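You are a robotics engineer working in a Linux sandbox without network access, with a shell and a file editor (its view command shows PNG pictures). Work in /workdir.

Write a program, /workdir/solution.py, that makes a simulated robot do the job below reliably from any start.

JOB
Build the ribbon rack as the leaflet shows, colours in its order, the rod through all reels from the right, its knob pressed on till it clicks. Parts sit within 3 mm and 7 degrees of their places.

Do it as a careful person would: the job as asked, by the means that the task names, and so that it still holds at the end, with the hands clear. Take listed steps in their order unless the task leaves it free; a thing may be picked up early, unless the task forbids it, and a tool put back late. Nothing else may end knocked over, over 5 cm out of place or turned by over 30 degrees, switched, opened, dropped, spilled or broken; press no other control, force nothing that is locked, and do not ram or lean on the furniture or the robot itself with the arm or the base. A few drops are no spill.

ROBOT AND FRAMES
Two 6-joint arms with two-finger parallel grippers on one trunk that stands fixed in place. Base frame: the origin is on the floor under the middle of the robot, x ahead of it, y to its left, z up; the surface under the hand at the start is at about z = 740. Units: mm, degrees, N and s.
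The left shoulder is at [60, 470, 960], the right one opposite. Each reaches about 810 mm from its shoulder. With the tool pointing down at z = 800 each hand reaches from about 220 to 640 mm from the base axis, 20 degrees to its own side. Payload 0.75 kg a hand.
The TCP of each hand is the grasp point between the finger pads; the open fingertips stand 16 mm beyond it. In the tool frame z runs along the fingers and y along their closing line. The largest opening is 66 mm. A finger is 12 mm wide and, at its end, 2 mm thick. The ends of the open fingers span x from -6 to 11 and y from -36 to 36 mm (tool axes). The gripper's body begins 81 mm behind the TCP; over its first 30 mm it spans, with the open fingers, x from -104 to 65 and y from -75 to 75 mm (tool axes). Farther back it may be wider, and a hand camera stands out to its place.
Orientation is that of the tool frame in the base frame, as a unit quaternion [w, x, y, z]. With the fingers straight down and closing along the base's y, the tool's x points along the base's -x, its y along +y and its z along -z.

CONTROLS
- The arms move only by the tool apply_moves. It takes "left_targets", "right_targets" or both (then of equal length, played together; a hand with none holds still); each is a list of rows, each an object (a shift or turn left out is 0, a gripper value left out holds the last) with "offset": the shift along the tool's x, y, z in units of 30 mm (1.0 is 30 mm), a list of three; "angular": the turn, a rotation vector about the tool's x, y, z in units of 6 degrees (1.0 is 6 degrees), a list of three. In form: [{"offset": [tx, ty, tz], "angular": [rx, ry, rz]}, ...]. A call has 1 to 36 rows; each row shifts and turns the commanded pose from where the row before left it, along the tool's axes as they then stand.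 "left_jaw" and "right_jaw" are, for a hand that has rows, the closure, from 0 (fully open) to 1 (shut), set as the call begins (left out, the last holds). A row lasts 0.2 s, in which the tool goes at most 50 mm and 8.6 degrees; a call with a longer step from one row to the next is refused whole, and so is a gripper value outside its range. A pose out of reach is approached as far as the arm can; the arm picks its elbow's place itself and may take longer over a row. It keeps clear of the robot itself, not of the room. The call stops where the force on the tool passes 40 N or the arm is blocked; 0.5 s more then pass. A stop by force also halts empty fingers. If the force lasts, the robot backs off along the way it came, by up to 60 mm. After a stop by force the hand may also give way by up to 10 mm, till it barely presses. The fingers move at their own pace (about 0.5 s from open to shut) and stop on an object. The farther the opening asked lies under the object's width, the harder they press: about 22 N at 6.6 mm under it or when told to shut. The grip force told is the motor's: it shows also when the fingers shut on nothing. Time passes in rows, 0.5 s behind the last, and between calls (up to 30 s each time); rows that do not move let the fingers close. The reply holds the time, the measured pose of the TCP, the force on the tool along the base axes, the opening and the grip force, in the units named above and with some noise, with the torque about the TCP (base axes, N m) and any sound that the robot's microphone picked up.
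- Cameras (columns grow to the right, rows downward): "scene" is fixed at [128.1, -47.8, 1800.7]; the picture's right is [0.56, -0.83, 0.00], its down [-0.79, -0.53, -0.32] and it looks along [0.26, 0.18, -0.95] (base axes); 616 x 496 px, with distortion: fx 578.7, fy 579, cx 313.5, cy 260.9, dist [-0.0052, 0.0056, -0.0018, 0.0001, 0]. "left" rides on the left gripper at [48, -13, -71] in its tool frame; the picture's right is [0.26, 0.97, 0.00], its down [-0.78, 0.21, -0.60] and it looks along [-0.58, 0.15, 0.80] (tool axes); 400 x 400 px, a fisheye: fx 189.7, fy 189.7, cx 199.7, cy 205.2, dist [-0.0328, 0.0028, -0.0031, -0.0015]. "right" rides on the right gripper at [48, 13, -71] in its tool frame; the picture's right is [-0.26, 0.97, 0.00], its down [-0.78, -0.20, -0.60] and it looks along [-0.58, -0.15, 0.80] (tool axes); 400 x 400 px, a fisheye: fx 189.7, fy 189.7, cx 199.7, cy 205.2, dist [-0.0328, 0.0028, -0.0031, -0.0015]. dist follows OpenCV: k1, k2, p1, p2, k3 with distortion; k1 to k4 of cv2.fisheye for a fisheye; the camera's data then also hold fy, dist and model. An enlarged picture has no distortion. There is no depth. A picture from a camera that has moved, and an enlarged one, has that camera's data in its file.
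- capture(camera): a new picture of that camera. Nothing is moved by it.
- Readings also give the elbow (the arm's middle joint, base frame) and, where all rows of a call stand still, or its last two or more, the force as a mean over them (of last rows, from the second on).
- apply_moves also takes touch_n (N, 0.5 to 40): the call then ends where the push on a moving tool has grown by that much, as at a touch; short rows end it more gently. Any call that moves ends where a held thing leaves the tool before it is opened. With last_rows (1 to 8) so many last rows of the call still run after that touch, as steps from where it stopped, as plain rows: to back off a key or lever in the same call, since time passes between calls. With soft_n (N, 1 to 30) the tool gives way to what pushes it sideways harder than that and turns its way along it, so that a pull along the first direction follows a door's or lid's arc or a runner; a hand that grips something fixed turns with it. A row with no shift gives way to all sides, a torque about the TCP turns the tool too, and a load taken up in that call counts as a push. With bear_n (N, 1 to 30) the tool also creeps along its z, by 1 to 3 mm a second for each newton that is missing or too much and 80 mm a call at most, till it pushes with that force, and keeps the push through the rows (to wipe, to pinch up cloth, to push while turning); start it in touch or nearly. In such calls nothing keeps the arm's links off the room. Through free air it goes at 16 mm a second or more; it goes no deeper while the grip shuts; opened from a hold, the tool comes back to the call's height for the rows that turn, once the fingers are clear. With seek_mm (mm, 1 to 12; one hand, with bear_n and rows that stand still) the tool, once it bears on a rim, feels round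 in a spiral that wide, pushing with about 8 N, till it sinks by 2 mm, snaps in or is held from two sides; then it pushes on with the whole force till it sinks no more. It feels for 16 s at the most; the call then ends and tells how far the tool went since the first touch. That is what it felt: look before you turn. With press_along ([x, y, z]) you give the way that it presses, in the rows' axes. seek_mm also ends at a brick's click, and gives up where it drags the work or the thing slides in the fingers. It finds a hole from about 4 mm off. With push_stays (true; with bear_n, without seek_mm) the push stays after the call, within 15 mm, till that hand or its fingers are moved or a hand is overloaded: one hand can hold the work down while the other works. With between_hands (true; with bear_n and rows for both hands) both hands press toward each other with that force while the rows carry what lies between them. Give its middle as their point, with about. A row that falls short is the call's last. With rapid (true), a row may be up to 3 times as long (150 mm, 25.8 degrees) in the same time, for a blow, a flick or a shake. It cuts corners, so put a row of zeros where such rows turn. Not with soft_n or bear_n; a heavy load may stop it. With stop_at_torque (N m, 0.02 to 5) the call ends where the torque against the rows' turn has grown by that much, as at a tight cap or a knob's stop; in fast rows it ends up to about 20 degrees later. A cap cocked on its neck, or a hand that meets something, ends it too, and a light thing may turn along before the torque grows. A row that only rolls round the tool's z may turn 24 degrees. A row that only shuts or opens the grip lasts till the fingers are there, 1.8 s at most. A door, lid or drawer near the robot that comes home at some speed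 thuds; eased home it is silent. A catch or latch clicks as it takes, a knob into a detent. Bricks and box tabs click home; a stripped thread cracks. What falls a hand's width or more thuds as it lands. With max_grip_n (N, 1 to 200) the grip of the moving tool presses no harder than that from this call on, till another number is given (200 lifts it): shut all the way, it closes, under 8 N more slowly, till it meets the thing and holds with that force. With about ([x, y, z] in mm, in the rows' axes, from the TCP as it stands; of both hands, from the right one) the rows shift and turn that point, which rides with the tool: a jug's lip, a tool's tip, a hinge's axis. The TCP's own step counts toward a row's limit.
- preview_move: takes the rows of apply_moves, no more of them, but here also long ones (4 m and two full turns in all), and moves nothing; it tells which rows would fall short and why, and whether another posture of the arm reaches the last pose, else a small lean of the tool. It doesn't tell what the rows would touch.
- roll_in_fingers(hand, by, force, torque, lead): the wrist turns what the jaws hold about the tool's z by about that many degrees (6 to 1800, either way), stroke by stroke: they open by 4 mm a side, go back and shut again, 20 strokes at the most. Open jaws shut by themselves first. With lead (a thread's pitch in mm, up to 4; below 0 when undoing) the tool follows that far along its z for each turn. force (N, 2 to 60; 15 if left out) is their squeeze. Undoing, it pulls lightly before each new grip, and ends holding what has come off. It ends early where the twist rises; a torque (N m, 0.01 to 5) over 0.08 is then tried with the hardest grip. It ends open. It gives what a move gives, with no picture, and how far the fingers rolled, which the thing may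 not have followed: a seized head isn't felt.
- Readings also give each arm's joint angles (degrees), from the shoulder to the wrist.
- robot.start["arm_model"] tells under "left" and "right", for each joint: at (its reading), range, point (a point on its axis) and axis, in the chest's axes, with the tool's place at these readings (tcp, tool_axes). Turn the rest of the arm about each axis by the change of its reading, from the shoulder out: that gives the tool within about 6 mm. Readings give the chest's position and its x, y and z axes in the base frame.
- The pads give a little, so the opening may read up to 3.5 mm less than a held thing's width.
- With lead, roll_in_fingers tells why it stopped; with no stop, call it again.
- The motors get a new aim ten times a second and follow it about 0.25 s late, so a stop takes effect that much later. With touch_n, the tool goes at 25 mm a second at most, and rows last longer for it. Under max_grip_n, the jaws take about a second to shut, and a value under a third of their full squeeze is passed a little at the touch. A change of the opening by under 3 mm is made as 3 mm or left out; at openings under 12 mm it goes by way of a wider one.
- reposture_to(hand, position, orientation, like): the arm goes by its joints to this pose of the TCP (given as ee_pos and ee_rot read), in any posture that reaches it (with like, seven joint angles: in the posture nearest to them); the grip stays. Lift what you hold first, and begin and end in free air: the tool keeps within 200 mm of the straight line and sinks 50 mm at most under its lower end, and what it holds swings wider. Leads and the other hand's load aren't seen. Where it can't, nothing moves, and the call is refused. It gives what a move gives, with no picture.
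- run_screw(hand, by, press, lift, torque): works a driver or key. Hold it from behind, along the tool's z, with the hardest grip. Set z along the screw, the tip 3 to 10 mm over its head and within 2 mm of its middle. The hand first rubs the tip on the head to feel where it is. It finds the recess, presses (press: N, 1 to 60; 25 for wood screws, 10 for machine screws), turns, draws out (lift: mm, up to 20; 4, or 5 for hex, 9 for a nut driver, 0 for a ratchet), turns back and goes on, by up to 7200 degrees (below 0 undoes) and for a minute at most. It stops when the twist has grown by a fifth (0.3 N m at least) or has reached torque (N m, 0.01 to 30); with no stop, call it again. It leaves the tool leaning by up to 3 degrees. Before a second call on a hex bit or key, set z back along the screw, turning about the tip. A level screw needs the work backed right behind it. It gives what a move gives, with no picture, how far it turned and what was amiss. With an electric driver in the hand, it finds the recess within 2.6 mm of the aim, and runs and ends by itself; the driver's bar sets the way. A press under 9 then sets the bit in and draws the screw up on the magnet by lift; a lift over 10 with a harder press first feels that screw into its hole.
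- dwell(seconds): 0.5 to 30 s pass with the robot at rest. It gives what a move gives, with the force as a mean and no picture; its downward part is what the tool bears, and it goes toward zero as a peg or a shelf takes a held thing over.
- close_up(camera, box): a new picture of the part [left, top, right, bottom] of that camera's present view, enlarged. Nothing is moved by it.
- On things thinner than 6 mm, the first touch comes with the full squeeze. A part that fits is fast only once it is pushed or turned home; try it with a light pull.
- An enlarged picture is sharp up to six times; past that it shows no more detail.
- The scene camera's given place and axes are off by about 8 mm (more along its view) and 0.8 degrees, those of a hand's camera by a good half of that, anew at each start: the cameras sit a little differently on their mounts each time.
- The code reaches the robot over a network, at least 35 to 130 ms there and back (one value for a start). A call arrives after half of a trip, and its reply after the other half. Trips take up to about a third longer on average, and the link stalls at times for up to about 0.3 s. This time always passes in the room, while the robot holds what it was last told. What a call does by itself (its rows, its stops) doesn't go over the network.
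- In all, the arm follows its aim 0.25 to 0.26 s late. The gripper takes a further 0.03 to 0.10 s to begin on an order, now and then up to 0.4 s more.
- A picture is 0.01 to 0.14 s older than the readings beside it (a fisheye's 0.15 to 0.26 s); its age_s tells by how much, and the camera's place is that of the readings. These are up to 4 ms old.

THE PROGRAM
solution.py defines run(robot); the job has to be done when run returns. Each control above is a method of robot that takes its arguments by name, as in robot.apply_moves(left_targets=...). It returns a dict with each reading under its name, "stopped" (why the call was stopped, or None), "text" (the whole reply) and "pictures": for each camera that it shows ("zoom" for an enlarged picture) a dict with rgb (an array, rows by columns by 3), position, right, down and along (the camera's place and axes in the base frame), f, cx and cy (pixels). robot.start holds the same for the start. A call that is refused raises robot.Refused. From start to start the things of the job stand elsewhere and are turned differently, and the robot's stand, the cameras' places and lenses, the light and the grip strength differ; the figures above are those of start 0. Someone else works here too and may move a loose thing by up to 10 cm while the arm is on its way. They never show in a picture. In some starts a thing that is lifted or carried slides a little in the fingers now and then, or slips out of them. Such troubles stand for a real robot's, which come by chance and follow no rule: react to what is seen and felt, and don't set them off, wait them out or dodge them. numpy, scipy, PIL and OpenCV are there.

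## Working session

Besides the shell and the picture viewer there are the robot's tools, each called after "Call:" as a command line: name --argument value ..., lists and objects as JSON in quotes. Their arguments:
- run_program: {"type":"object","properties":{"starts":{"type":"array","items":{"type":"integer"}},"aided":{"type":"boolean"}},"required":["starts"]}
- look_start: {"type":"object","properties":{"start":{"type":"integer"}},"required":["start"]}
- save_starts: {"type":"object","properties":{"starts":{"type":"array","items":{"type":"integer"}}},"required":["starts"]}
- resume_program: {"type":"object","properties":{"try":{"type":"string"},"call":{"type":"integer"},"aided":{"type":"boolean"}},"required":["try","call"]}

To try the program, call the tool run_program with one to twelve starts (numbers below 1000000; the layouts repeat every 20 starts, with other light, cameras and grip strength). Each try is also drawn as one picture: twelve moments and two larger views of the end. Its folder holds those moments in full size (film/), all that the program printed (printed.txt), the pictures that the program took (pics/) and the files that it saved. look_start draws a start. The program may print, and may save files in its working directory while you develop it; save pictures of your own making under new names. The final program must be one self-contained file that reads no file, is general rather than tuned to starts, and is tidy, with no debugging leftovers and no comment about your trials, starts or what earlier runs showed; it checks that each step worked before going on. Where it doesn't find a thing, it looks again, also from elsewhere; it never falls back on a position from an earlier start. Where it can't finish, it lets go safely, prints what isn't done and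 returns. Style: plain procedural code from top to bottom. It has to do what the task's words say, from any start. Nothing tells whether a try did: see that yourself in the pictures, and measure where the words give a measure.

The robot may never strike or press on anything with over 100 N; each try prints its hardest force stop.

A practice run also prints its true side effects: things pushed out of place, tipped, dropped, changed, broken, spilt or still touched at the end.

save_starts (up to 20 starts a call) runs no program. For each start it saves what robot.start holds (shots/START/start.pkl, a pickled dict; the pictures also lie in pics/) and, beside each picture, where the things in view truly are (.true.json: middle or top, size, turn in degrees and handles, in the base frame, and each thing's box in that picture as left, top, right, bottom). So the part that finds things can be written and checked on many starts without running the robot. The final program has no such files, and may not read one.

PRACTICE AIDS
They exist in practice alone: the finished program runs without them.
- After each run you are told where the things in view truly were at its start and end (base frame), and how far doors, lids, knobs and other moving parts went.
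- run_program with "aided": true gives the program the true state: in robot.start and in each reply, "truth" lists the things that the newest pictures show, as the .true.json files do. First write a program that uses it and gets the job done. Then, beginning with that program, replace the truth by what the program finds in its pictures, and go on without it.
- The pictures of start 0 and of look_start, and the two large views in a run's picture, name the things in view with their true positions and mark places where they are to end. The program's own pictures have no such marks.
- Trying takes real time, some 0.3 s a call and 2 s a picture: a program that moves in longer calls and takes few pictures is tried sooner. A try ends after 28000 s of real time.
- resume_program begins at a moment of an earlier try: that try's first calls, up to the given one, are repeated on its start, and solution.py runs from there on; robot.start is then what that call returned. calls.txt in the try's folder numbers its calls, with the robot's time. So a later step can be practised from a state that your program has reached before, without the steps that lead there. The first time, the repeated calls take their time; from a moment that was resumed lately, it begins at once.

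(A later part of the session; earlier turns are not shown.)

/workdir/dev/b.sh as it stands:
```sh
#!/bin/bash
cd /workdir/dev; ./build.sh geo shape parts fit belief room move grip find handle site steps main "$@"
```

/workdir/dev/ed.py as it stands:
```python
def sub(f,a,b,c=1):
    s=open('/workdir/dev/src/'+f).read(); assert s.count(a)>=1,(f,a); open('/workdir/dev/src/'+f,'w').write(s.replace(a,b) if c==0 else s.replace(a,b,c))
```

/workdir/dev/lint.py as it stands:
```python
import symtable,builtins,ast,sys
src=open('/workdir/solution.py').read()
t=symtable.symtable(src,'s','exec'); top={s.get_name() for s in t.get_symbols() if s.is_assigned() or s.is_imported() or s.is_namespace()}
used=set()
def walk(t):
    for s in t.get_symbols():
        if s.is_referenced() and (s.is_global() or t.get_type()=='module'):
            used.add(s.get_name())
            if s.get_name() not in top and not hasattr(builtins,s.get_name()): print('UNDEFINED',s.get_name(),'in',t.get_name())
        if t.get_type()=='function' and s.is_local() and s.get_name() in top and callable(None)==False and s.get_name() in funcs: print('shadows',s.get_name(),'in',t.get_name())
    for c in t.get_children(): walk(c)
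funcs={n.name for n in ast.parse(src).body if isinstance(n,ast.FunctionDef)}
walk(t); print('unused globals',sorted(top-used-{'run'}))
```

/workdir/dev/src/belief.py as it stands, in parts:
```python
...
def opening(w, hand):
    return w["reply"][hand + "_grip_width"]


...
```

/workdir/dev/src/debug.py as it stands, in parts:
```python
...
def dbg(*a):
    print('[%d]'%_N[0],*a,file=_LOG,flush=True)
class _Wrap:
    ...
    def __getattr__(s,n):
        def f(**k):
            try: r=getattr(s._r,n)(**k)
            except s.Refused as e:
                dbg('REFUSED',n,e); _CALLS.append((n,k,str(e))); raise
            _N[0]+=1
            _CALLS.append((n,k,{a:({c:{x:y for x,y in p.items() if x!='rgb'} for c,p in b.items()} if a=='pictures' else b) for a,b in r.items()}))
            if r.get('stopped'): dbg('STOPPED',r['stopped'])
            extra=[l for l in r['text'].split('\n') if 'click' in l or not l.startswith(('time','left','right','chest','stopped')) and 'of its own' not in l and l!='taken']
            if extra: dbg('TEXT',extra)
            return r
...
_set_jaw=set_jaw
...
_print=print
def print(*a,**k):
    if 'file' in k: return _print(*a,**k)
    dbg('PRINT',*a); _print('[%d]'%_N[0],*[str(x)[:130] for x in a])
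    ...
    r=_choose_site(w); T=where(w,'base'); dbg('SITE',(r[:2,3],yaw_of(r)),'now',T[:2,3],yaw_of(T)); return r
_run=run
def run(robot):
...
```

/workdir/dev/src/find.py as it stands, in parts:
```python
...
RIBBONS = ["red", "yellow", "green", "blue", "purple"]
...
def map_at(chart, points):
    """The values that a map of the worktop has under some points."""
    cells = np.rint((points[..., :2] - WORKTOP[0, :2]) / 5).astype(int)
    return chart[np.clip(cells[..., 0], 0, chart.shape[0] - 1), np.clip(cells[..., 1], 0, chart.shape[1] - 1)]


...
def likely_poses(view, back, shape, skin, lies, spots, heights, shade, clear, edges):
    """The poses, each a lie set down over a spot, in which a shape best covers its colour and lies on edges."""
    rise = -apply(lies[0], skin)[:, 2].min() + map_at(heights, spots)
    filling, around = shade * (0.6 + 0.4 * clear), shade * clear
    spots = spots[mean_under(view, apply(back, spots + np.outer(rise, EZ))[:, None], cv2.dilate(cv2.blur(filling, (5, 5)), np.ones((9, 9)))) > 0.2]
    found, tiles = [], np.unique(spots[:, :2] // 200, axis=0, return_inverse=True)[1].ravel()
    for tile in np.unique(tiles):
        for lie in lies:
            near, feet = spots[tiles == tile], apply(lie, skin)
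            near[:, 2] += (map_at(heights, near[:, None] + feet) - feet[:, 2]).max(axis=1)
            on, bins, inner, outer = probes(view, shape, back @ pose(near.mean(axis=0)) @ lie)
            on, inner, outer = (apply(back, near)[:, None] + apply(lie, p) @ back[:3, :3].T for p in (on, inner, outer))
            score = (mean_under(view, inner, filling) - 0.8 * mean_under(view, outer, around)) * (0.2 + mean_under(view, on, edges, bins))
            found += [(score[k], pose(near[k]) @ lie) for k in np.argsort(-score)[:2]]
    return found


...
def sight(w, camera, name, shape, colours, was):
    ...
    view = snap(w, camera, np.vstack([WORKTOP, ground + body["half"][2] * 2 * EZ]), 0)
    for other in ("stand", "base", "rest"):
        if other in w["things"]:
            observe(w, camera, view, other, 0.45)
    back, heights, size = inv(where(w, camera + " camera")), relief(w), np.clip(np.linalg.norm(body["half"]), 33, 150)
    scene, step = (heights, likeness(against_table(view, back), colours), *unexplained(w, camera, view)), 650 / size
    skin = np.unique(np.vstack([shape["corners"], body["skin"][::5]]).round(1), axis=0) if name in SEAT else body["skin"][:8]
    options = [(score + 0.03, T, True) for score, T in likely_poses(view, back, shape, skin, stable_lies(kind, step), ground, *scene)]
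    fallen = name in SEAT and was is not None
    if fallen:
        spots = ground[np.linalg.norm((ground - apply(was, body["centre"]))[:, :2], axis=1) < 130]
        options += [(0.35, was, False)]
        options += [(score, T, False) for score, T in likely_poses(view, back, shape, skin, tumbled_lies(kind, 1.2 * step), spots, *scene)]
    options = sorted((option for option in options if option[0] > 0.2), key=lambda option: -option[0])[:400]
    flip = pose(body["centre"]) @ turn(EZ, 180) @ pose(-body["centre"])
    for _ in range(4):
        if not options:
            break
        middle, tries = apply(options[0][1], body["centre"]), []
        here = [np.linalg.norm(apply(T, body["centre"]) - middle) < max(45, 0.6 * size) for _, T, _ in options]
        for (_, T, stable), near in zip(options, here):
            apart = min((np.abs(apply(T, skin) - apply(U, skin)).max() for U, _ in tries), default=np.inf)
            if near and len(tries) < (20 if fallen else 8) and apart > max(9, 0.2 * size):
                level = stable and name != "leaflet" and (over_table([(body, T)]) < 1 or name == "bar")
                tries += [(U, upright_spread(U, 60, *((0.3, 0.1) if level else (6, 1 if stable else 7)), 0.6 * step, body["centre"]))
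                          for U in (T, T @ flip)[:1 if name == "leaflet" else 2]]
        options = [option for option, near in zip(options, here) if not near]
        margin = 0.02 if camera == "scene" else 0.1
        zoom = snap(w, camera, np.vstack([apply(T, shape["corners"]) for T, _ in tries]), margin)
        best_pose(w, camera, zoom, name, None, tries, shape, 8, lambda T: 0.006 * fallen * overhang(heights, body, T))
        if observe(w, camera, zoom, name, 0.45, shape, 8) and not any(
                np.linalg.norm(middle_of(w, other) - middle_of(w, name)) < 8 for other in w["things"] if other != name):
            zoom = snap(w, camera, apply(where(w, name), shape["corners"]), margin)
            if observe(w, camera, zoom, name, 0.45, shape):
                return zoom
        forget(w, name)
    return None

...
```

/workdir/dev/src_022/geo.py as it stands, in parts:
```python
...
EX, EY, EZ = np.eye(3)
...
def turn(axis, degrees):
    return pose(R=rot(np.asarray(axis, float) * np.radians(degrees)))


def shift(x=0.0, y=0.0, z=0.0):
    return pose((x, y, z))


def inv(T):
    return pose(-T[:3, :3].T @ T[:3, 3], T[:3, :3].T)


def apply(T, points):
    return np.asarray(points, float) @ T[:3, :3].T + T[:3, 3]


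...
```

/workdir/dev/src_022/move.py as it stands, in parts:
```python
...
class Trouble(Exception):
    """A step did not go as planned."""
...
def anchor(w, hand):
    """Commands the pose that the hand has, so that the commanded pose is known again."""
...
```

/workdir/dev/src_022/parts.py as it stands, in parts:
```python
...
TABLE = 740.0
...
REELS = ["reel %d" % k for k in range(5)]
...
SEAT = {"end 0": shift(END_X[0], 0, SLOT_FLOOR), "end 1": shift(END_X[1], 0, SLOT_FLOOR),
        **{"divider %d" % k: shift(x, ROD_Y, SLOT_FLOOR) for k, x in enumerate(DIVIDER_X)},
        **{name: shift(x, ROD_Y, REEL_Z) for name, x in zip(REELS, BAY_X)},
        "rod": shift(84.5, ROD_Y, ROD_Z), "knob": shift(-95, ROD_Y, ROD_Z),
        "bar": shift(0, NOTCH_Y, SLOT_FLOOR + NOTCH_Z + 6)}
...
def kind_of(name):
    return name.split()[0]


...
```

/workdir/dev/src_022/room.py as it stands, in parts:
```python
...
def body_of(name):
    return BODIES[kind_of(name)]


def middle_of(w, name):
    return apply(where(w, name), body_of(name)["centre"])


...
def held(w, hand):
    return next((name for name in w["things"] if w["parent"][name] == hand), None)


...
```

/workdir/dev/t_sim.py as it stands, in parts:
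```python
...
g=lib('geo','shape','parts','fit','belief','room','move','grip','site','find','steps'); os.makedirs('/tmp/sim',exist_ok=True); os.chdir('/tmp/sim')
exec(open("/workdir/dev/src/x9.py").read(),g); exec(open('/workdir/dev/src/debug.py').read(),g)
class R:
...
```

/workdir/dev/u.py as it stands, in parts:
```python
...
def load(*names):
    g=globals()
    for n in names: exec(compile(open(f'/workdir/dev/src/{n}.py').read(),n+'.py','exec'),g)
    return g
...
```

```bash
cd /workdir/dev; python3 - <<'E'
from ed import sub
sub('find.py','''    fallen = name in SEAT and was is not None
    if fallen:
        spots = ground[np.linalg.norm((ground - apply(was, body["centre"]))[:, :2], axis=1) < 130]
        options += [(0.35, was, False)]
        options +=''','''    loose = name in SEAT
    if loose:
        spots = ground[map_at(cv2.dilate(heights, np.ones((int(size / 2.5),) * 2)), ground) > 0]
        if was is not None:
            spots = spots[np.linalg.norm((spots - apply(was, body["centre"]))[:, :2], axis=1) < 130]
            options += [(0.35, was, False)]
        options +=''')
sub('find.py','20 if fallen else 8','20 if loose else 8')
sub('find.py','0.006 * fallen *','0.006 * loose *')
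sub('find.py','''    rise = -apply(lies[0], skin)[:, 2].min() + map_at(heights, spots)
''','''    if not len(spots):
        return []
    rise = -apply(lies[0], skin)[:, 2].min() + map_at(heights, spots)
''')
s=open('src/debug.py').read()
a=s.index('_run=run')
s=s[:a]+'''import os as _os, json as _json
_CFG=_json.load(open('/workdir/dev/inject.json')) if _os.path.exists('/workdir/dev/inject.json') else {}
_RNG=[None]; _DROPS={}; _INTRAVEL=[0]; _ROBOT=[None]
_travel2=travel
def travel(w,hand,goal,*a,**k):
    _INTRAVEL[0]=1
    try: return _travel2(w,hand,goal,*a,**k)
    finally: _INTRAVEL[0]=0
_follow=follow
def follow(w,hand,poses,width=None):
    n=held(w,hand)
    if _INTRAVEL[0] and n in SEAT and _DROPS.get(n,0)<_CFG.get('most',1) and _RNG[0].random()<_CFG.get(kind_of(n),0):
        _DROPS[n]=_DROPS.get(n,0)+1; k=int(_RNG[0].integers(1,min(len(poses),_CFG.get('rows',14))+1))
        dbg('INJECT',n,'row',k,'of',len(poses)); _print('[%d] INJECT'%_N[0],n)
        _follow(w,hand,poses[:k]); _follow(w,hand,poses[k-1:k+2],min(66,opening(w,hand)+20)); _set_jaw(w,hand,0); anchor(w,hand)
        raise Trouble('injected drop')
    return _follow(w,hand,poses,width)
def _truth(kind=None):
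    r=_ROBOT[0]
    return r.capture(camera='scene').get('truth') if 'truth' in r.start else None
_NAMES={'end':'rack end','divider':'rack divider','rod':'reel rod','knob':'rod knob','bar':'guide bar','base':'ribbon rack base'}
def _true_of(w,name,tr):
    key=_NAMES.get(kind_of(name)) or (RIBBONS[int(name[-1])]+' satin reel' if name in REELS else name)
    c=middle_of(w,name); ts=sorted((t for t in tr if key in t['name']),key=lambda t:np.linalg.norm(t['centre']-c))
    return (np.round(c-ts[0]['centre'],1),ts[0]['centre'],ts[0]['yaw'],ts[0]['tilt']) if ts else None
_find2=find
def find(w,name):
    again=name in w['value'] and name in SEAT
    try: return _find2(w,name)
    finally:
        if again and 'truth' in _ROBOT[0].start: dbg('  TRUE',name,_true_of(w,name,_ROBOT[0]._r_capture()))
def _judge(tr):
    b=[t for t in tr if t['name']=='ribbon rack base'][0]; B=inv(shift(*b['centre'][:2],TABLE)@turn(EZ,b['yaw']))
    P={n:[apply(B,t['centre']) for t in tr if k in t['name']] for n in SEAT for k in [_NAMES.get(kind_of(n)) or RIBBONS[int(n[-1])]+' satin']}
    out={}
    for n in SEAT:
        goal=apply(SEAT[n],body_of(n)['centre']); out[n]=min((p-goal for p in P[n]),key=np.linalg.norm,default=np.full(3,99.))
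    worst=max(out,key=lambda n:np.linalg.norm(out[n]))
    dbg('JUDGE',{n:v.round(1).tolist() for n,v in out.items()})
    _print('worst',worst,out[worst].round(1),'x:',' '.join('%.1f'%out[n][0] for n in SEAT))
_run=run
def run(robot):
    r=_Wrap(robot); _ROBOT[0]=r; r._r_capture=lambda: r.capture(camera='scene')['truth']
    _RNG[0]=np.random.default_rng([int(abs(x)*10) for x in robot.start['left_ee_pos']]+[int(robot.start['pictures']['scene']['rgb'].sum()),_CFG.get('seed',0)])
    try:
        _run(r)
        if 'truth' in robot.start: _judge(r._r_capture())
    except Exception:
        import traceback; dbg(traceback.format_exc()); raise
    finally:
        import resource; u=resource.getrusage(resource.RUSAGE_SELF)
        dbg('END'); _print('calls',_N[0],'cpu %.0f rss %.0f'%(u.ru_utime+u.ru_stime,u.ru_maxrss/1024)); pickle.dump(dict(start=robot.start,calls=_CALLS),open('calls.pkl','wb'))
'''
open('src/debug.py','w').write(s)
sub('debug.py',"extra=[l for l in r['text'].split('\\n') if","extra=[] if 'truth' in r and not 'heard' in r['text'] else [l[:200] for l in r['text'].split('\\n') if")
E
rm -f inject.json; ./b.sh debug; python3 lint.py; cat > mon.sh <<'E'
#!/bin/bash
for i in $(seq 1 20); do sleep 120; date; ps -eo rss,pcpu,time,args --sort=-rss | head -16 | cut -c1-110; free -m | head -2; done > /tmp/mon.txt
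E
chmod +x mon.sh; (setsid nohup ./mon.sh >/dev/null 2>&1 &)
```

```text
shadows run in load_world
unused globals ['_stepwrap', '_truth', 'load_world', 'seat_plate', 'seat_reel']
```

Call:
run_program --starts '[1,6,7,8,11,12,13,15,16,17,18,19]' --aided true

```text
start 1: the program ran to its end; ended at 1076 s after 494 calls; force stops 0; side effects: none; picture: runs/023_start1/film.png
truly, at the start (base frame, mm): ribbon rack base middle [331.0, -23.0, 752.0], turned 168.0 degrees; rack end middle [518.0, 297.0, 784.0], turned -109.0 degrees; rack divider middle [505.0, 259.0, 783.0], turned -109.0 degrees; rack divider middle [491.0, 221.0, 783.0], turned -109.0 degrees; rack divider middle [478.0, 184.0, 783.0], turned -109.0 degrees; rack divider middle [465.0, 146.0, 783.0], turned -109.0 degrees; rack end middle [452.0, 108.0, 784.0], turned -109.0 degrees; red satin reel middle [297.0, 277.0, 778.0], turned 100.0 degrees; yellow satin reel middle [269.0, 437.0, 778.0], turned 100.0 degrees; green satin reel middle [307.0, 224.0, 778.0], turned 100.0 degrees; blue satin reel middle [279.0, 384.0, 778.0], turned 100.0 degrees; purple satin reel middle [288.0, 331.0, 778.0], turned 100.0 degrees; reel rod middle [371.0, -322.0, 760.0], turned -20.0 degrees; guide bar middle [332.0, -263.0, 762.0], turned -109.0 degrees; rod knob middle [306.0, 129.0, 750.0], turned -157.0 degrees; slotted stand middle [485.0, 202.0, 750.0], turned -109.0 degrees
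truly, at the end (base frame, mm): ribbon rack base middle [325.0, -15.0, 752.0], turned -101.0 degrees; rack end middle [341.0, 62.0, 786.0], turned -101.0 degrees; rack divider middle [326.0, -62.0, 785.0], turned -101.0 degrees; rack divider middle [332.0, -32.0, 785.0], turned -101.0 degrees; rack divider middle [338.0, -1.0, 785.0], turned -101.0 degrees; rack divider middle [344.0, 28.0, 785.0], turned -101.0 degrees; rack end middle [310.0, -92.0, 786.0], turned -101.0 degrees; red satin reel middle [347.0, 42.0, 789.0], turned -13.0 degrees; yellow satin reel middle [342.0, 14.0, 789.0], turned 170.0 degrees; green satin reel middle [335.0, -16.0, 789.0], turned -12.0 degrees; blue satin reel middle [329.0, -46.0, 789.0], turned -12.0 degrees; purple satin reel middle [323.0, -76.0, 789.0], turned 170.0 degrees; reel rod middle [335.0, -18.0, 792.0], turned 11.0 degrees; guide bar middle [294.0, -9.0, 818.0], turned 79.0 degrees; rod knob middle [355.0, 77.0, 792.0], turned -12.0 degrees; reel cradle middle [287.0, 330.0, 747.0], turned -80.0 degrees
[92] Trouble while setting in the divider 0: stopped in row 14 (left hand): the held thing left the tool; the commanded pose is now the
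[93] Trouble while setting in the divider 0: the divider 0 has slipped out of the fingers
[427] Trouble while laying the bar: stopped in row 6 (right hand): the held thing left the tool; the commanded pose is now the measured 
[429] Trouble while laying the bar: the bar has slipped out of the fingers
[454] Trouble while laying the bar: stopped in row 7 (right hand): the held thing left the tool; the commanded pose is now the measured 
[456] Trouble while laying the bar: the bar has slipped out of the fingers
[493] The rack is built.
worst knob [-0.8  1.9 -0.5] x: 1.4 -1.6 0.7 -0.7 -0.1 -0.6 1.8 -0.7 -0.9 -1.3 -1.7 -0.3 -0.8 0.0
calls 494 cpu 329 rss 367

start 6: the program ran to its end; ended at 761 s after 457 calls; force stops 0; side effects: none; picture: runs/023_start6/film.png
truly, at the start (base frame, mm): ribbon rack base middle [453.0, -69.0, 752.0], turned 70.0 degrees; rack end middle [486.0, 320.0, 784.0], turned -84.0 degrees; rack divider middle [491.0, 280.0, 783.0], turned -84.0 degrees; rack divider middle [495.0, 240.0, 783.0], turned -84.0 degrees; rack divider middle [500.0, 201.0, 783.0], turned -84.0 degrees; rack divider middle [504.0, 161.0, 783.0], turned -84.0 degrees; rack end middle [508.0, 121.0, 784.0], turned -84.0 degrees; red satin reel middle [229.0, 98.0, 778.0], turned 90.0 degrees; yellow satin reel middle [229.0, 260.0, 778.0], turned 90.0 degrees; green satin reel middle [229.0, 44.0, 778.0], turned 90.0 degrees; blue satin reel middle [229.0, 206.0, 778.0], turned 90.0 degrees; purple satin reel middle [229.0, 152.0, 778.0], turned 90.0 degrees; reel rod middle [325.0, -342.0, 760.0], turned -8.0 degrees; guide bar middle [285.0, -191.0, 746.0], turned -103.0 degrees; rod knob middle [299.0, -3.0, 750.0], turned -119.0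 degrees; rod rest middle [294.0, -351.0, 751.0], turned -97.0 degrees
truly, at the end (base frame, mm): ribbon rack base middle [380.0, 40.0, 752.0], turned -82.0 degrees; rack end middle [370.0, 119.0, 786.0], turned -82.0 degrees; rack divider middle [397.0, -5.0, 785.0], turned -82.0 degrees; rack divider middle [393.0, 26.0, 785.0], turned -82.0 degrees; rack divider middle [389.0, 57.0, 785.0], turned -82.0 degrees; rack divider middle [384.0, 88.0, 785.0], turned -82.0 degrees; rack end middle [392.0, -39.0, 786.0], turned -82.0 degrees; red satin reel middle [382.0, 103.0, 789.0], turned 8.0 degrees; yellow satin reel middle [387.0, 73.0, 789.0], turned 8.0 degrees; green satin reel middle [391.0, 42.0, 789.0], turned 8.0 degrees; blue satin reel middle [395.0, 12.0, 789.0], turned 8.0 degrees; purple satin reel middle [400.0, -19.0, 789.0], turned 8.0 degrees; reel rod middle [391.0, 40.0, 792.0], turned -159.0 degrees; guide bar middle [349.0, 34.0, 818.0], turned 98.0 degrees; rod knob middle [378.0, 136.0, 792.0], turned 8.0 degrees; rod rest middle [294.0, -351.0, 751.0], turned -97.0 degrees
[334] Trouble while threading the rod: the rod is not home
[456] The rack is built.
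worst reel 4 [-0.8  1.6  0.2] x: 0.4 -0.1 -0.5 -0.1 0.2 0.4 -0.1 -0.7 -0.4 -1.2 -0.8 0.2 -0.1 1.6
calls 457 cpu 163 rss 407

start 7: the program ran to its end; ended at 733 s after 394 calls; force stops 0; side effects: none; picture: runs/023_start7/film.png
truly, at the start (base frame, mm): ribbon rack base middle [457.0, -72.0, 752.0], turned 11.0 degrees; rack end middle [512.0, 250.0, 784.0], turned -103.0 degrees; rack divider middle [503.0, 211.0, 783.0], turned -103.0 degrees; rack divider middle [494.0, 172.0, 783.0], turned -103.0 degrees; rack divider middle [486.0, 133.0, 783.0], turned -103.0 degrees; rack divider middle [477.0, 94.0, 783.0], turned -103.0 degrees; rack end middle [468.0, 55.0, 784.0], turned -103.0 degrees; red satin reel middle [302.0, 169.0, 778.0], turned 67.0 degrees; yellow satin reel middle [366.0, 318.0, 778.0], turned 67.0 degrees; green satin reel middle [280.0, 120.0, 778.0], turned 67.0 degrees; blue satin reel middle [344.0, 268.0, 778.0], turned 67.0 degrees; purple satin reel middle [323.0, 219.0, 778.0], turned 67.0 degrees; reel rod middle [325.0, -284.0, 760.0], turned -4.0 degrees; guide bar middle [420.0, -332.0, 746.0], turned 79.0 degrees; rod knob middle [267.0, -8.0, 750.0], turned 108.0 degrees; reel cradle middle [323.0, 219.0, 747.0], turned -113.0 degrees
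truly, at the end (base frame, mm): ribbon rack base middle [310.0, -49.0, 752.0], turned -104.0 degrees; rack end middle [329.0, 28.0, 786.0], turned -104.0 degrees; rack divider middle [309.0, -95.0, 785.0], turned -104.0 degrees; rack divider middle [316.0, -67.0, 785.0], turned -104.0 degrees; rack divider middle [324.0, -37.0, 785.0], turned -104.0 degrees; rack divider middle [332.0, -7.0, 785.0], turned -104.0 degrees; rack end middle [291.0, -125.0, 786.0], turned -104.0 degrees; red satin reel middle [335.0, 7.0, 789.0], turned -15.0 degrees; yellow satin reel middle [328.0, -20.0, 789.0], turned -15.0 degrees; green satin reel middle [320.0, -50.0, 789.0], turned -15.0 degrees; blue satin reel middle [313.0, -80.0, 789.0], turned -15.0 degrees; purple satin reel middle [305.0, -110.0, 789.0], turned 168.0 degrees; reel rod middle [320.0, -52.0, 792.0], turned 16.0 degrees; guide bar middle [279.0, -41.0, 818.0], turned 76.0 degrees; rod knob middle [344.0, 42.0, 792.0], turned -14.0 degrees; rod rest middle [294.0, -295.0, 751.0], turned -93.0 degrees
[393] The rack is built.
worst reel 0 [1.6 0.7 0.2] x: 0.7 -1.7 0.4 0.5 0.5 -1.6 1.6 -1.5 -1.4 -1.6 -1.6 -0.8 -1.3 -0.3
calls 394 cpu 161 rss 407

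start 8: the program ran to its end; ended at 629 s after 372 calls; force stops 0; side effects: none; picture: runs/023_start8/film.png
truly, at the start (base frame, mm): ribbon rack base middle [482.0, -3.0, 752.0], turned -77.0 degrees; rack end middle [455.0, 400.0, 784.0], turned -93.0 degrees; rack divider middle [453.0, 360.0, 783.0], turned -93.0 degrees; rack divider middle [451.0, 320.0, 783.0], turned -93.0 degrees; rack divider middle [448.0, 280.0, 783.0], turned -93.0 degrees; rack divider middle [446.0, 240.0, 783.0], turned -93.0 degrees; rack end middle [444.0, 200.0, 784.0], turned -93.0 degrees; red satin reel middle [301.0, 101.0, 778.0], turned 96.0 degrees; yellow satin reel middle [286.0, 262.0, 778.0], turned 95.0 degrees; green satin reel middle [306.0, 47.0, 778.0], turned 96.0 degrees; blue satin reel middle [291.0, 208.0, 778.0], turned 95.0 degrees; purple satin reel middle [296.0, 155.0, 778.0], turned 95.0 degrees; reel rod middle [395.0, -376.0, 760.0], turned -16.0 degrees; guide bar middle [438.0, -203.0, 746.0], turned 153.0 degrees; rod knob middle [224.0, -87.0, 750.0], turned 75.0 degrees; reel cradle middle [296.0, 155.0, 747.0], turned -85.0 degrees
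truly, at the end (base frame, mm): ribbon rack base middle [439.0, 34.0, 752.0], turned -99.0 degrees; rack end middle [452.0, 113.0, 786.0], turned -99.0 degrees; rack divider middle [441.0, -13.0, 785.0], turned -100.0 degrees; rack divider middle [446.0, 17.0, 785.0], turned -99.0 degrees; rack divider middle [452.0, 48.0, 785.0], turned -99.0 degrees; rack divider middle [457.0, 78.0, 785.0], turned -99.0 degrees; rack end middle [426.0, -45.0, 786.0], turned -99.0 degrees; red satin reel middle [460.0, 92.0, 789.0], turned -9.0 degrees; yellow satin reel middle [455.0, 63.0, 789.0], turned -9.0 degrees; green satin reel middle [450.0, 33.0, 789.0], turned -9.0 degrees; blue satin reel middle [445.0, 2.0, 789.0], turned -10.0 degrees; purple satin reel middle [440.0, -28.0, 789.0], turned -10.0 degrees; reel rod middle [449.0, 30.0, 792.0], turned -8.0 degrees; guide bar middle [407.0, 38.0, 818.0], turned -99.0 degrees; rod knob middle [465.0, 126.0, 792.0], turned -10.0 degrees; rod rest middle [362.0, -381.0, 751.0], turned -105.0 degrees
[371] The rack is built.
worst reel 0 [1.4 1.7 0.2] x: -0.1 0.1 0.2 -0.4 0.2 -0.4 1.4 -0.1 -0.7 -0.3 -0.9 1.1 0.3 1.1
calls 372 cpu 143 rss 415

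start 11: the program ran to its end; ended at 416 s after 158 calls; force stops 0; side effects: none; picture: runs/023_start11/film.png
truly, at the start (base frame, mm): ribbon rack base middle [451.0, -273.0, 752.0], turned -86.0 degrees; rack end middle [480.0, 217.0, 784.0], turned -105.0 degrees; rack divider middle [469.0, 178.0, 783.0], turned -105.0 degrees; rack divider middle [459.0, 139.0, 783.0], turned -105.0 degrees; rack divider middle [449.0, 101.0, 783.0], turned -105.0 degrees; rack divider middle [439.0, 62.0, 783.0], turned -105.0 degrees; rack end middle [429.0, 23.0, 784.0], turned -105.0 degrees; red satin reel middle [252.0, 140.0, 778.0], turned 80.0 degrees; yellow satin reel middle [281.0, 300.0, 778.0], turned 79.0 degrees; green satin reel middle [242.0, 87.0, 778.0], turned 80.0 degrees; blue satin reel middle [271.0, 247.0, 778.0], turned 79.0 degrees; purple satin reel middle [262.0, 193.0, 778.0], turned 80.0 degrees; reel rod middle [276.0, -394.0, 760.0], turned -7.0 degrees; guide bar middle [312.0, -140.0, 746.0], turned -104.0 degrees; rod knob middle [236.0, -95.0, 750.0], turned 141.0 degrees; slotted stand middle [454.0, 120.0, 750.0], turned -105.0 degrees
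truly, at the end (base frame, mm): ribbon rack base middle [301.0, -60.0, 752.0], turned -87.0 degrees; rack end middle [480.0, 217.0, 784.0], turned -105.0 degrees; rack divider middle [469.0, 178.0, 783.0], turned -105.0 degrees; rack divider middle [459.0, 139.0, 783.0], turned -105.0 degrees; rack divider middle [449.0, 101.0, 783.0], turned -105.0 degrees; rack divider middle [439.0, 62.0, 783.0], turned -105.0 degrees; rack end middle [461.0, -97.0, 778.0], turned -150.0 degrees; red satin reel middle [252.0, 140.0, 778.0], turned 80.0 degrees; yellow satin reel middle [281.0, 300.0, 778.0], turned 79.0 degrees; green satin reel middle [242.0, 87.0, 778.0], turned 80.0 degrees; blue satin reel middle [271.0, 247.0, 778.0], turned 79.0 degrees; purple satin reel middle [262.0, 193.0, 778.0], turned 80.0 degrees; reel rod middle [276.0, -394.0, 760.0], turned -7.0 degrees; guide bar middle [603.0, -335.0, 747.0], turned -120.0 degrees; rod knob middle [399.0, 343.0, 750.0], turned 85.0 degrees; rod rest middle [245.0, -404.0, 751.0], turned -96.0 degrees
ing the base to a better place.
[113] Trouble while setting in the end 1: the left hand has no free way
[115] No hand can bring the base to a better place.
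[115] Trouble while setting in the end 1: the left hand has no free way
[117] No hand can bring the base to a better place.
[117] Trouble while setting in the end 1: the left hand has no free way
[119] No hand can bring the base to a better place.
[119] Trouble while setting in the end 1: the left hand has no free way
[121] No hand can bring the base to a better place.
[121] Trouble while setting in the end 1: the left hand has no free way
[123] No hand can bring the base to a better place.
[123] Trouble while setting in the end 1: the left hand has no free way
[125] No hand can bring the base to a better place.
[125] Trouble while setting in the end 1: the left hand has no free way
[127] No hand can bring the base to a better place.
[127] Trouble while setting in the end 1: the left hand has no free way
[129] No hand can bring the base to a better place.
[129] Trouble while setting in the end 1: the left hand has no free way
[131] No hand can bring the base to a better place.
[131] Trouble while setting in the end 1: the left hand has no free way
[133] No hand can bring the base to a better place.
[133] Trouble while setting in the end 1: the left hand has no free way
[135] No hand can bring the base to a better place.
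[135] Trouble while setting in the end 1: the left hand has no free way
[137] No hand can bring the base to a better place.
[137] Trouble while setting in the end 1: the left hand has no free way
[139] No hand can bring the base to a better place.
[139] Trouble while setting in the end 1: the left hand has no free way
[141] No hand can bring the base to a better place.
[141] Trouble while setting in the end 1: the left hand has no free way
[143] No hand can bring the base to a better place.
[143] Trouble while setting in the end 1: the left hand has no free way
[145] No hand can bring the base to a better place.
[145] Trouble while setting in the end 1: the left hand has no free way
[147] No hand can bring the base to a better place.
[147] Trouble while setting in the end 1: the left hand has no free way
[157] Not done: setting in the end 1, setting in the end 0, setting in the divider 0, setting in the divider 1, setting in the divider 2
worst bar [290.4 319.2 -71. ] x: 125.3 -34.7 -68.1 -99.1 -130.1 -161.1 -140.3 -329.6 -149.9 -339.1 -316.7 330.9 -302.1 290.4
calls 158 cpu 182 rss 385

start 12: the program ran to its end; ended at 673 s after 377 calls; force stops 0; side effects: none; picture: runs/023_start12/film.png
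truly, at the start (base frame, mm): ribbon rack base middle [510.0, 10.0, 752.0], turned -68.0 degrees; rack end middle [514.0, 428.0, 784.0], turned -81.0 degrees; rack divider middle [520.0, 389.0, 783.0], turned -81.0 degrees; rack divider middle [526.0, 349.0, 783.0], turned -81.0 degrees; rack divider middle [532.0, 310.0, 783.0], turned -81.0 degrees; rack divider middle [539.0, 270.0, 783.0], turned -81.0 degrees; rack end middle [545.0, 231.0, 784.0], turned -81.0 degrees; red satin reel middle [393.0, 262.0, 778.0], turned 88.0 degrees; yellow satin reel middle [400.0, 424.0, 778.0], turned 87.0 degrees; green satin reel middle [391.0, 208.0, 778.0], turned 88.0 degrees; blue satin reel middle [398.0, 370.0, 778.0], turned 87.0 degrees; purple satin reel middle [395.0, 316.0, 778.0], turned 88.0 degrees; reel rod middle [370.0, -309.0, 760.0], turned 2.0 degrees; guide bar middle [537.0, -196.0, 746.0], turned -4.0 degrees; rod knob middle [313.0, 29.0, 750.0], turned 155.0 degrees; reel cradle middle [395.0, 316.0, 747.0], turned -92.0 degrees
truly, at the end (base frame, mm): ribbon rack base middle [450.0, 20.0, 752.0], turned -97.0 degrees; rack end middle [461.0, 99.0, 786.0], turned -98.0 degrees; rack divider middle [454.0, -27.0, 785.0], turned -97.0 degrees; rack divider middle [458.0, 3.0, 785.0], turned -97.0 degrees; rack divider middle [462.0, 34.0, 785.0], turned -97.0 degrees; rack divider middle [466.0, 64.0, 785.0], turned -97.0 degrees; rack end middle [440.0, -59.0, 786.0], turned -97.0 degrees; red satin reel middle [469.0, 78.0, 789.0], turned 172.0 degrees; yellow satin reel middle [465.0, 49.0, 789.0], turned -7.0 degrees; green satin reel middle [461.0, 20.0, 789.0], turned -7.0 degrees; blue satin reel middle [457.0, -11.0, 789.0], turned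 -7.0 degrees; purple satin reel middle [453.0, -41.0, 789.0], turned -7.0 degrees; reel rod middle [461.0, 17.0, 792.0], turned -9.0 degrees; guide bar middle [419.0, 24.0, 818.0], turned 82.0 degrees; rod knob middle [473.0, 113.0, 792.0], turned -7.0 degrees; rod rest middle [341.0, -323.0, 751.0], turned -87.0 degrees
[376] The rack is built.
worst reel 0 [2.1 1.8 0.2] x: 0.2 -0.4 0.9 0.1 0.4 -0.3 2.1 0.4 -1.3 -1.1 -1.8 0.3 0.1 -0.2
calls 377 cpu 154 rss 393

start 13: the program ran to its end; ended at 653 s after 363 calls; force stops 0; side effects: none; picture: runs/023_start13/film.png
truly, at the start (base frame, mm): ribbon rack base middle [386.0, 114.0, 752.0], turned 1.0 degrees; rack end middle [413.0, 487.0, 784.0], turned -84.0 degrees; rack divider middle [417.0, 447.0, 783.0], turned -84.0 degrees; rack divider middle [421.0, 407.0, 783.0], turned -84.0 degrees; rack divider middle [425.0, 367.0, 783.0], turned -84.0 degrees; rack divider middle [429.0, 327.0, 783.0], turned -84.0 degrees; rack end middle [433.0, 287.0, 784.0], turned -84.0 degrees; red satin reel middle [233.0, 278.0, 778.0], turned 81.0 degrees; yellow satin reel middle [259.0, 438.0, 778.0], turned 81.0 degrees; green satin reel middle [224.0, 224.0, 778.0], turned 81.0 degrees; blue satin reel middle [250.0, 384.0, 778.0], turned 81.0 degrees; purple satin reel middle [242.0, 331.0, 778.0], turned 81.0 degrees; reel rod middle [360.0, -223.0, 760.0], turned -19.0 degrees; guide bar middle [320.0, -81.0, 746.0], turned 179.0 degrees; rod knob middle [240.0, 107.0, 750.0], turned -102.0 degrees; slotted stand middle [423.0, 387.0, 750.0], turned -84.0 degrees
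truly, at the end (base frame, mm): ribbon rack base middle [371.0, 98.0, 752.0], turned -94.0 degrees; rack end middle [377.0, 177.0, 786.0], turned -94.0 degrees; rack divider middle [378.0, 51.0, 785.0], turned -94.0 degrees; rack divider middle [380.0, 82.0, 785.0], turned -94.0 degrees; rack divider middle [382.0, 112.0, 785.0], turned -94.0 degrees; rack divider middle [384.0, 143.0, 785.0], turned -94.0 degrees; rack end middle [366.0, 18.0, 786.0], turned -94.0 degrees; red satin reel middle [386.0, 157.0, 789.0], turned -4.0 degrees; yellow satin reel middle [384.0, 128.0, 789.0], turned -4.0 degrees; green satin reel middle [381.0, 97.0, 789.0], turned -4.0 degrees; blue satin reel middle [379.0, 67.0, 789.0], turned -4.0 degrees; purple satin reel middle [377.0, 36.0, 789.0], turned -5.0 degrees; reel rod middle [381.0, 95.0, 792.0], turned -13.0 degrees; guide bar middle [339.0, 102.0, 818.0], turned -94.0 degrees; rod knob middle [388.0, 192.0, 792.0], turned 176.0 degrees; reel cradle middle [241.0, 331.0, 747.0], turned -99.0 degrees
[362] The rack is built.
worst reel 0 [2.1 0.8 0.2] x: 0.8 0.2 0.7 0.8 -0.2 -0.1 2.1 0.2 0.3 -0.6 -0.6 1.0 0.3 -1.8
calls 363 cpu 145 rss 367

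start 15: the program ran to its end; ended at 733 s after 399 calls; force stops 0; side effects: none; picture: runs/023_start15/film.png
truly, at the start (base frame, mm): ribbon rack base middle [483.0, 27.0, 752.0], turned -72.0 degrees; rack end middle [505.0, 450.0, 784.0], turned -82.0 degrees; rack divider middle [510.0, 411.0, 783.0], turned -82.0 degrees; rack divider middle [516.0, 371.0, 783.0], turned -82.0 degrees; rack divider middle [522.0, 332.0, 783.0], turned -82.0 degrees; rack divider middle [527.0, 292.0, 783.0], turned -82.0 degrees; rack end middle [533.0, 252.0, 784.0], turned -82.0 degrees; red satin reel middle [305.0, 319.0, 778.0], turned 74.0 degrees; yellow satin reel middle [350.0, 475.0, 778.0], turned 74.0 degrees; green satin reel middle [291.0, 267.0, 778.0], turned 74.0 degrees; blue satin reel middle [335.0, 423.0, 778.0], turned 74.0 degrees; purple satin reel middle [320.0, 371.0, 778.0], turned 74.0 degrees; reel rod middle [334.0, -255.0, 760.0], turned 24.0 degrees; guide bar middle [444.0, -233.0, 746.0], turned -87.0 degrees; rod knob middle [342.0, 41.0, 750.0], turned 9.0 degrees; reel cradle middle [320.0, 371.0, 747.0], turned -106.0 degrees
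truly, at the end (base frame, mm): ribbon rack base middle [454.0, 28.0, 752.0], turned -96.0 degrees; rack end middle [462.0, 107.0, 786.0], turned -96.0 degrees; rack divider middle [460.0, -19.0, 785.0], turned -96.0 degrees; rack divider middle [463.0, 12.0, 785.0], turned -96.0 degrees; rack divider middle [466.0, 43.0, 785.0], turned -96.0 degrees; rack divider middle [469.0, 73.0, 785.0], turned -96.0 degrees; rack end middle [446.0, -51.0, 786.0], turned -96.0 degrees; red satin reel middle [471.0, 87.0, 789.0], turned -6.0 degrees; yellow satin reel middle [467.0, 57.0, 789.0], turned -6.0 degrees; green satin reel middle [464.0, 28.0, 789.0], turned -6.0 degrees; blue satin reel middle [461.0, -3.0, 789.0], turned -6.0 degrees; purple satin reel middle [458.0, -34.0, 789.0], turned -6.0 degrees; reel rod middle [464.0, 26.0, 792.0], turned -2.0 degrees; guide bar middle [422.0, 30.0, 818.0], turned -96.0 degrees; rod knob middle [474.0, 122.0, 792.0], turned 174.0 degrees; reel cradle middle [320.0, 371.0, 747.0], turned -106.0 degrees
[357] Trouble while laying the bar: the bar is not where it was
[398] The rack is built.
worst reel 0 [1.5 0.7 0.2] x: 0.6 -0.6 0.2 -0.7 -0.5 -0.4 1.5 0.8 -1.0 -0.9 -0.8 -0.4 -0.3 1.4
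calls 399 cpu 156 rss 390

start 16: the program ran to its end; ended at 773 s after 463 calls; force stops 0; side effects: none; picture: runs/023_start16/film.png
truly, at the start (base frame, mm): ribbon rack base middle [495.0, -59.0, 752.0], turned -111.0 degrees; rack end middle [545.0, 309.0, 784.0], turned -98.0 degrees; rack divider middle [540.0, 269.0, 783.0], turned -98.0 degrees; rack divider middle [535.0, 230.0, 783.0], turned -98.0 degrees; rack divider middle [529.0, 190.0, 783.0], turned -98.0 degrees; rack divider middle [524.0, 150.0, 783.0], turned -98.0 degrees; rack end middle [519.0, 111.0, 784.0], turned -98.0 degrees; red satin reel middle [413.0, 242.0, 778.0], turned 89.0 degrees; yellow satin reel middle [415.0, 404.0, 778.0], turned 89.0 degrees; green satin reel middle [412.0, 188.0, 778.0], turned 89.0 degrees; blue satin reel middle [414.0, 350.0, 778.0], turned 89.0 degrees; purple satin reel middle [413.0, 296.0, 778.0], turned 89.0 degrees; reel rod middle [337.0, -229.0, 760.0], turned -18.0 degrees; guide bar middle [415.0, -393.0, 746.0], turned 90.0 degrees; rod knob middle [346.0, 142.0, 750.0], turned 68.0 degrees; rod rest middle [304.0, -233.0, 751.0], turned -107.0 degrees
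truly, at the end (base frame, mm): ribbon rack base middle [366.0, 10.0, 752.0], turned -95.0 degrees; rack end middle [373.0, 90.0, 786.0], turned -95.0 degrees; rack divider middle [372.0, -37.0, 785.0], turned -95.0 degrees; rack divider middle [375.0, -6.0, 785.0], turned -95.0 degrees; rack divider middle [377.0, 24.0, 785.0], turned -95.0 degrees; rack divider middle [380.0, 55.0, 785.0], turned -95.0 degrees; rack end middle [359.0, -70.0, 786.0], turned -95.0 degrees; red satin reel middle [382.0, 69.0, 789.0], turned 174.0 degrees; yellow satin reel middle [379.0, 38.0, 789.0], turned -5.0 degrees; green satin reel middle [376.0, 8.0, 789.0], turned 175.0 degrees; blue satin reel middle [373.0, -22.0, 789.0], turned 175.0 degrees; purple satin reel middle [370.0, -52.0, 789.0], turned 176.0 degrees; reel rod middle [376.0, 7.0, 792.0], turned -7.0 degrees; guide bar middle [334.0, 11.0, 818.0], turned -95.0 degrees; rod knob middle [385.0, 104.0, 792.0], turned 175.0 degrees; reel cradle middle [413.0, 296.0, 747.0], turned -91.0 degrees
[338] Trouble while threading the rod: the rod does not find the first hole
[462] The rack is built.
worst reel 1 [2.  0.5 0.2] x: -0.3 0.3 0.5 0.6 -0.3 -0.2 1.8 2.0 1.1 0.3 -0.6 0.8 -0.0 1.8
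calls 463 cpu 171 rss 390

start 17: the program ran to its end; ended at 794 s after 450 calls; force stops 0; side effects: none; picture: runs/023_start17/film.png
truly, at the start (base frame, mm): ribbon rack base middle [515.0, 30.0, 752.0], turned -95.0 degrees; rack end middle [510.0, 385.0, 784.0], turned -96.0 degrees; rack divider middle [506.0, 345.0, 783.0], turned -96.0 degrees; rack divider middle [502.0, 305.0, 783.0], turned -96.0 degrees; rack divider middle [498.0, 265.0, 783.0], turned -96.0 degrees; rack divider middle [494.0, 225.0, 783.0], turned -96.0 degrees; rack end middle [490.0, 185.0, 784.0], turned -96.0 degrees; red satin reel middle [307.0, 293.0, 778.0], turned 82.0 degrees; yellow satin reel middle [330.0, 453.0, 778.0], turned 82.0 degrees; green satin reel middle [300.0, 240.0, 778.0], turned 82.0 degrees; blue satin reel middle [322.0, 400.0, 778.0], turned 82.0 degrees; purple satin reel middle [315.0, 346.0, 778.0], turned 82.0 degrees; reel rod middle [493.0, -198.0, 760.0], turned 7.0 degrees; guide bar middle [406.0, -177.0, 762.0], turned 98.0 degrees; rod knob middle [307.0, 40.0, 750.0], turned -19.0 degrees; reel cradle middle [315.0, 346.0, 747.0], turned -98.0 degrees
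truly, at the end (base frame, mm): ribbon rack base middle [449.0, 44.0, 752.0], turned -94.0 degrees; rack end middle [454.0, 124.0, 786.0], turned -94.0 degrees; rack divider middle [456.0, -3.0, 785.0], turned -94.0 degrees; rack divider middle [458.0, 28.0, 785.0], turned -94.0 degrees; rack divider middle [460.0, 59.0, 785.0], turned -94.0 degrees; rack divider middle [462.0, 90.0, 785.0], turned -94.0 degrees; rack end middle [444.0, -35.0, 786.0], turned -94.0 degrees; red satin reel middle [463.0, 105.0, 789.0], turned -4.0 degrees; yellow satin reel middle [461.0, 76.0, 789.0], turned -4.0 degrees; green satin reel middle [459.0, 44.0, 789.0], turned -4.0 degrees; blue satin reel middle [458.0, 14.0, 789.0], turned -4.0 degrees; purple satin reel middle [456.0, -17.0, 789.0], turned 176.0 degrees; reel rod middle [459.0, 43.0, 792.0], turned 50.0 degrees; guide bar middle [417.0, 46.0, 818.0], turned -94.0 degrees; rod knob middle [465.0, 140.0, 792.0], turned 176.0 degrees; reel cradle middle [316.0, 346.0, 747.0], turned -98.0 degrees
[271] Trouble while setting in the reel 4: stopped in row 9 (left hand): the held thing left the tool; the commanded pose is now the mea
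[272] Trouble while setting in the reel 4: the reel 4 has slipped out of the fingers
[385] Trouble while centring the rod: the camera does not show the knob on the rack
[449] The rack is built.
worst reel 4 [-1.6  1.2  0.2] x: -0.2 -0.8 -0.3 -0.2 -0.2 -0.1 0.2 -1.8 -0.7 -1.7 -1.6 -1.0 -1.6 0.2
calls 450 cpu 161 rss 368

start 18: the program ran to its end; ended at 878 s after 512 calls; force stops 0; side effects: none; picture: runs/023_start18/film.png
truly, at the start (base frame, mm): ribbon rack base middle [569.0, -10.0, 752.0], turned -62.0 degrees; rack end middle [564.0, 425.0, 784.0], turned -77.0 degrees; rack divider middle [573.0, 386.0, 783.0], turned -77.0 degrees; rack divider middle [582.0, 347.0, 783.0], turned -77.0 degrees; rack divider middle [591.0, 308.0, 783.0], turned -77.0 degrees; rack divider middle [600.0, 269.0, 783.0], turned -77.0 degrees; rack end middle [609.0, 230.0, 784.0], turned -77.0 degrees; red satin reel middle [371.0, 144.0, 778.0], turned 93.0 degrees; yellow satin reel middle [363.0, 305.0, 778.0], turned 93.0 degrees; green satin reel middle [373.0, 90.0, 778.0], turned 93.0 degrees; blue satin reel middle [366.0, 251.0, 778.0], turned 92.0 degrees; purple satin reel middle [368.0, 198.0, 778.0], turned 93.0 degrees; reel rod middle [385.0, -221.0, 760.0], turned -15.0 degrees; guide bar middle [324.0, -219.0, 762.0], turned -104.0 degrees; rod knob middle [399.0, 22.0, 750.0], turned 2.0 degrees; rod rest middle [353.0, -227.0, 751.0], turned -104.0 degrees
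truly, at the end (base frame, mm): ribbon rack base middle [480.0, 41.0, 752.0], turned -98.0 degrees; rack end middle [491.0, 120.0, 786.0], turned -98.0 degrees; rack divider middle [484.0, -6.0, 785.0], turned -98.0 degrees; rack divider middle [488.0, 24.0, 785.0], turned -98.0 degrees; rack divider middle [492.0, 54.0, 785.0], turned -98.0 degrees; rack divider middle [497.0, 85.0, 785.0], turned -98.0 degrees; rack end middle [469.0, -38.0, 786.0], turned -98.0 degrees; red satin reel middle [500.0, 101.0, 789.0], turned -8.0 degrees; yellow satin reel middle [495.0, 71.0, 789.0], turned -8.0 degrees; green satin reel middle [491.0, 40.0, 789.0], turned -8.0 degrees; blue satin reel middle [487.0, 10.0, 789.0], turned -8.0 degrees; purple satin reel middle [483.0, -21.0, 789.0], turned -8.0 degrees; reel rod middle [491.0, 37.0, 792.0], turned -8.0 degrees; guide bar middle [449.0, 45.0, 818.0], turned -98.0 degrees; rod knob middle [504.0, 133.0, 792.0], turned 172.0 degrees
[323] Trouble while threading the rod: the rod is not home
[366] Trouble while threading the rod: the rod is not home
[511] The rack is built.
worst reel 4 [-1.   1.6  0.2] x: 0.2 -0.2 0.6 1.0 0.2 -0.5 -0.2 -0.8 -0.5 -1.3 -1.0 1.1 0.8 0.4
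calls 512 cpu 188 rss 386

start 19: the program ran to its end; ended at 720 s after 384 calls; force stops 0; side effects: none; picture: runs/023_start19/film.png
truly, at the start (base frame, mm): ribbon rack base middle [456.0, -60.0, 752.0], turned -102.0 degrees; rack end middle [507.0, 333.0, 784.0], turned -117.0 degrees; rack divider middle [489.0, 297.0, 783.0], turned -117.0 degrees; rack divider middle [471.0, 262.0, 783.0], turned -117.0 degrees; rack divider middle [452.0, 226.0, 783.0], turned -117.0 degrees; rack divider middle [434.0, 190.0, 783.0], turned -117.0 degrees; rack end middle [416.0, 155.0, 784.0], turned -117.0 degrees; red satin reel middle [273.0, 241.0, 778.0], turned 96.0 degrees; yellow satin reel middle [256.0, 402.0, 778.0], turned 96.0 degrees; green satin reel middle [279.0, 187.0, 778.0], turned 96.0 degrees; blue satin reel middle [262.0, 349.0, 778.0], turned 96.0 degrees; purple satin reel middle [267.0, 295.0, 778.0], turned 96.0 degrees; reel rod middle [290.0, -284.0, 760.0], turned 6.0 degrees; guide bar middle [232.0, -304.0, 762.0], turned -83.0 degrees; rod knob middle [314.0, 53.0, 750.0], turned 30.0 degrees; reel cradle middle [267.0, 295.0, 747.0], turned -84.0 degrees
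truly, at the end (base frame, mm): ribbon rack base middle [423.0, -19.0, 752.0], turned -105.0 degrees; rack end middle [444.0, 57.0, 786.0], turned -105.0 degrees; rack divider middle [421.0, -66.0, 785.0], turned -105.0 degrees; rack divider middle [429.0, -37.0, 785.0], turned -105.0 degrees; rack divider middle [437.0, -7.0, 785.0], turned -105.0 degrees; rack divider middle [445.0, 22.0, 785.0], turned -105.0 degrees; rack end middle [403.0, -95.0, 786.0], turned -105.0 degrees; red satin reel middle [450.0, 36.0, 789.0], turned -15.0 degrees; yellow satin reel middle [442.0, 8.0, 789.0], turned 167.0 degrees; green satin reel middle [434.0, -22.0, 789.0], turned 167.0 degrees; blue satin reel middle [426.0, -51.0, 789.0], turned -15.0 degrees; purple satin reel middle [418.0, -80.0, 789.0], turned -16.0 degrees; reel rod middle [433.0, -23.0, 792.0], turned 163.0 degrees; guide bar middle [392.0, -12.0, 818.0], turned -105.0 degrees; rod knob middle [459.0, 70.0, 792.0], turned 165.0 degrees; rod rest middle [262.0, -301.0, 751.0], turned -83.0 degrees
[383] The rack is built.
worst reel 0 [1.9 1.8 0.2] x: 1.2 -1.4 1.2 0.3 0.3 -0.6 1.9 0.0 0.1 -0.9 -1.8 -0.0 -0.0 1.3
calls 384 cpu 143 rss 387
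```

```bash
cd /workdir/runs; sed -n 1,40p /tmp/mon.txt; grep -h JUDGE 023_start*/log.txt | python3 -c "
import sys,numpy as np
R=[eval(l[l.index('{'):]) for l in sys.stdin]; R=[r for r in R if abs(r['bar'][0])<10]
for n in R[0]:
    a=np.array([r[n] for r in R]); print(n,a.mean(0).round(2),a.std(0).round(2))
"; ls 023_start12/film
```

```text
end 0 [0.45 0.35 0.  ] [0.53 0.6  0.  ]
end 1 [-0.56  0.18  0.  ] [0.69 0.39 0.  ]
divider 0 [0.42 0.43 0.49] [0.48 0.42 0.03]
divider 1 [0.11 0.31 0.49] [0.56 0.42 0.03]
divider 2 [0.05 0.25 0.49] [0.31 0.33 0.03]
divider 3 [-0.4   0.18  0.49] [0.47 0.42 0.03]
reel 0 [1.28 0.99 0.2 ] [0.84 0.61 0.  ]
reel 1 [-0.2   0.81  0.2 ] [1.02 0.6  0.  ]
reel 2 [-0.49  0.49  0.2 ] [0.71 0.57 0.  ]
reel 3 [-0.96  0.58  0.2 ] [0.56 0.52 0.  ]
reel 4 [-1.2   0.57  0.2 ] [0.47 0.7  0.  ]
rod [ 0.18  0.56 -0.5 ] [0.72 0.44 0.  ]
knob [-0.24  0.94 -0.5 ] [0.69 0.73 0.  ]
bar [0.5  0.18 0.  ] [1.02 0.32 0.  ]
00_0s.png
01_34s.png
02_86s.png
03_121s.png
04_153s.png
05_193s.png
06_254s.png
07_315s.png
08_390s.png
09_488s.png
10_605s.png
11_673s.png
sed: can't read /tmp/mon.txt: No such file or directory
```

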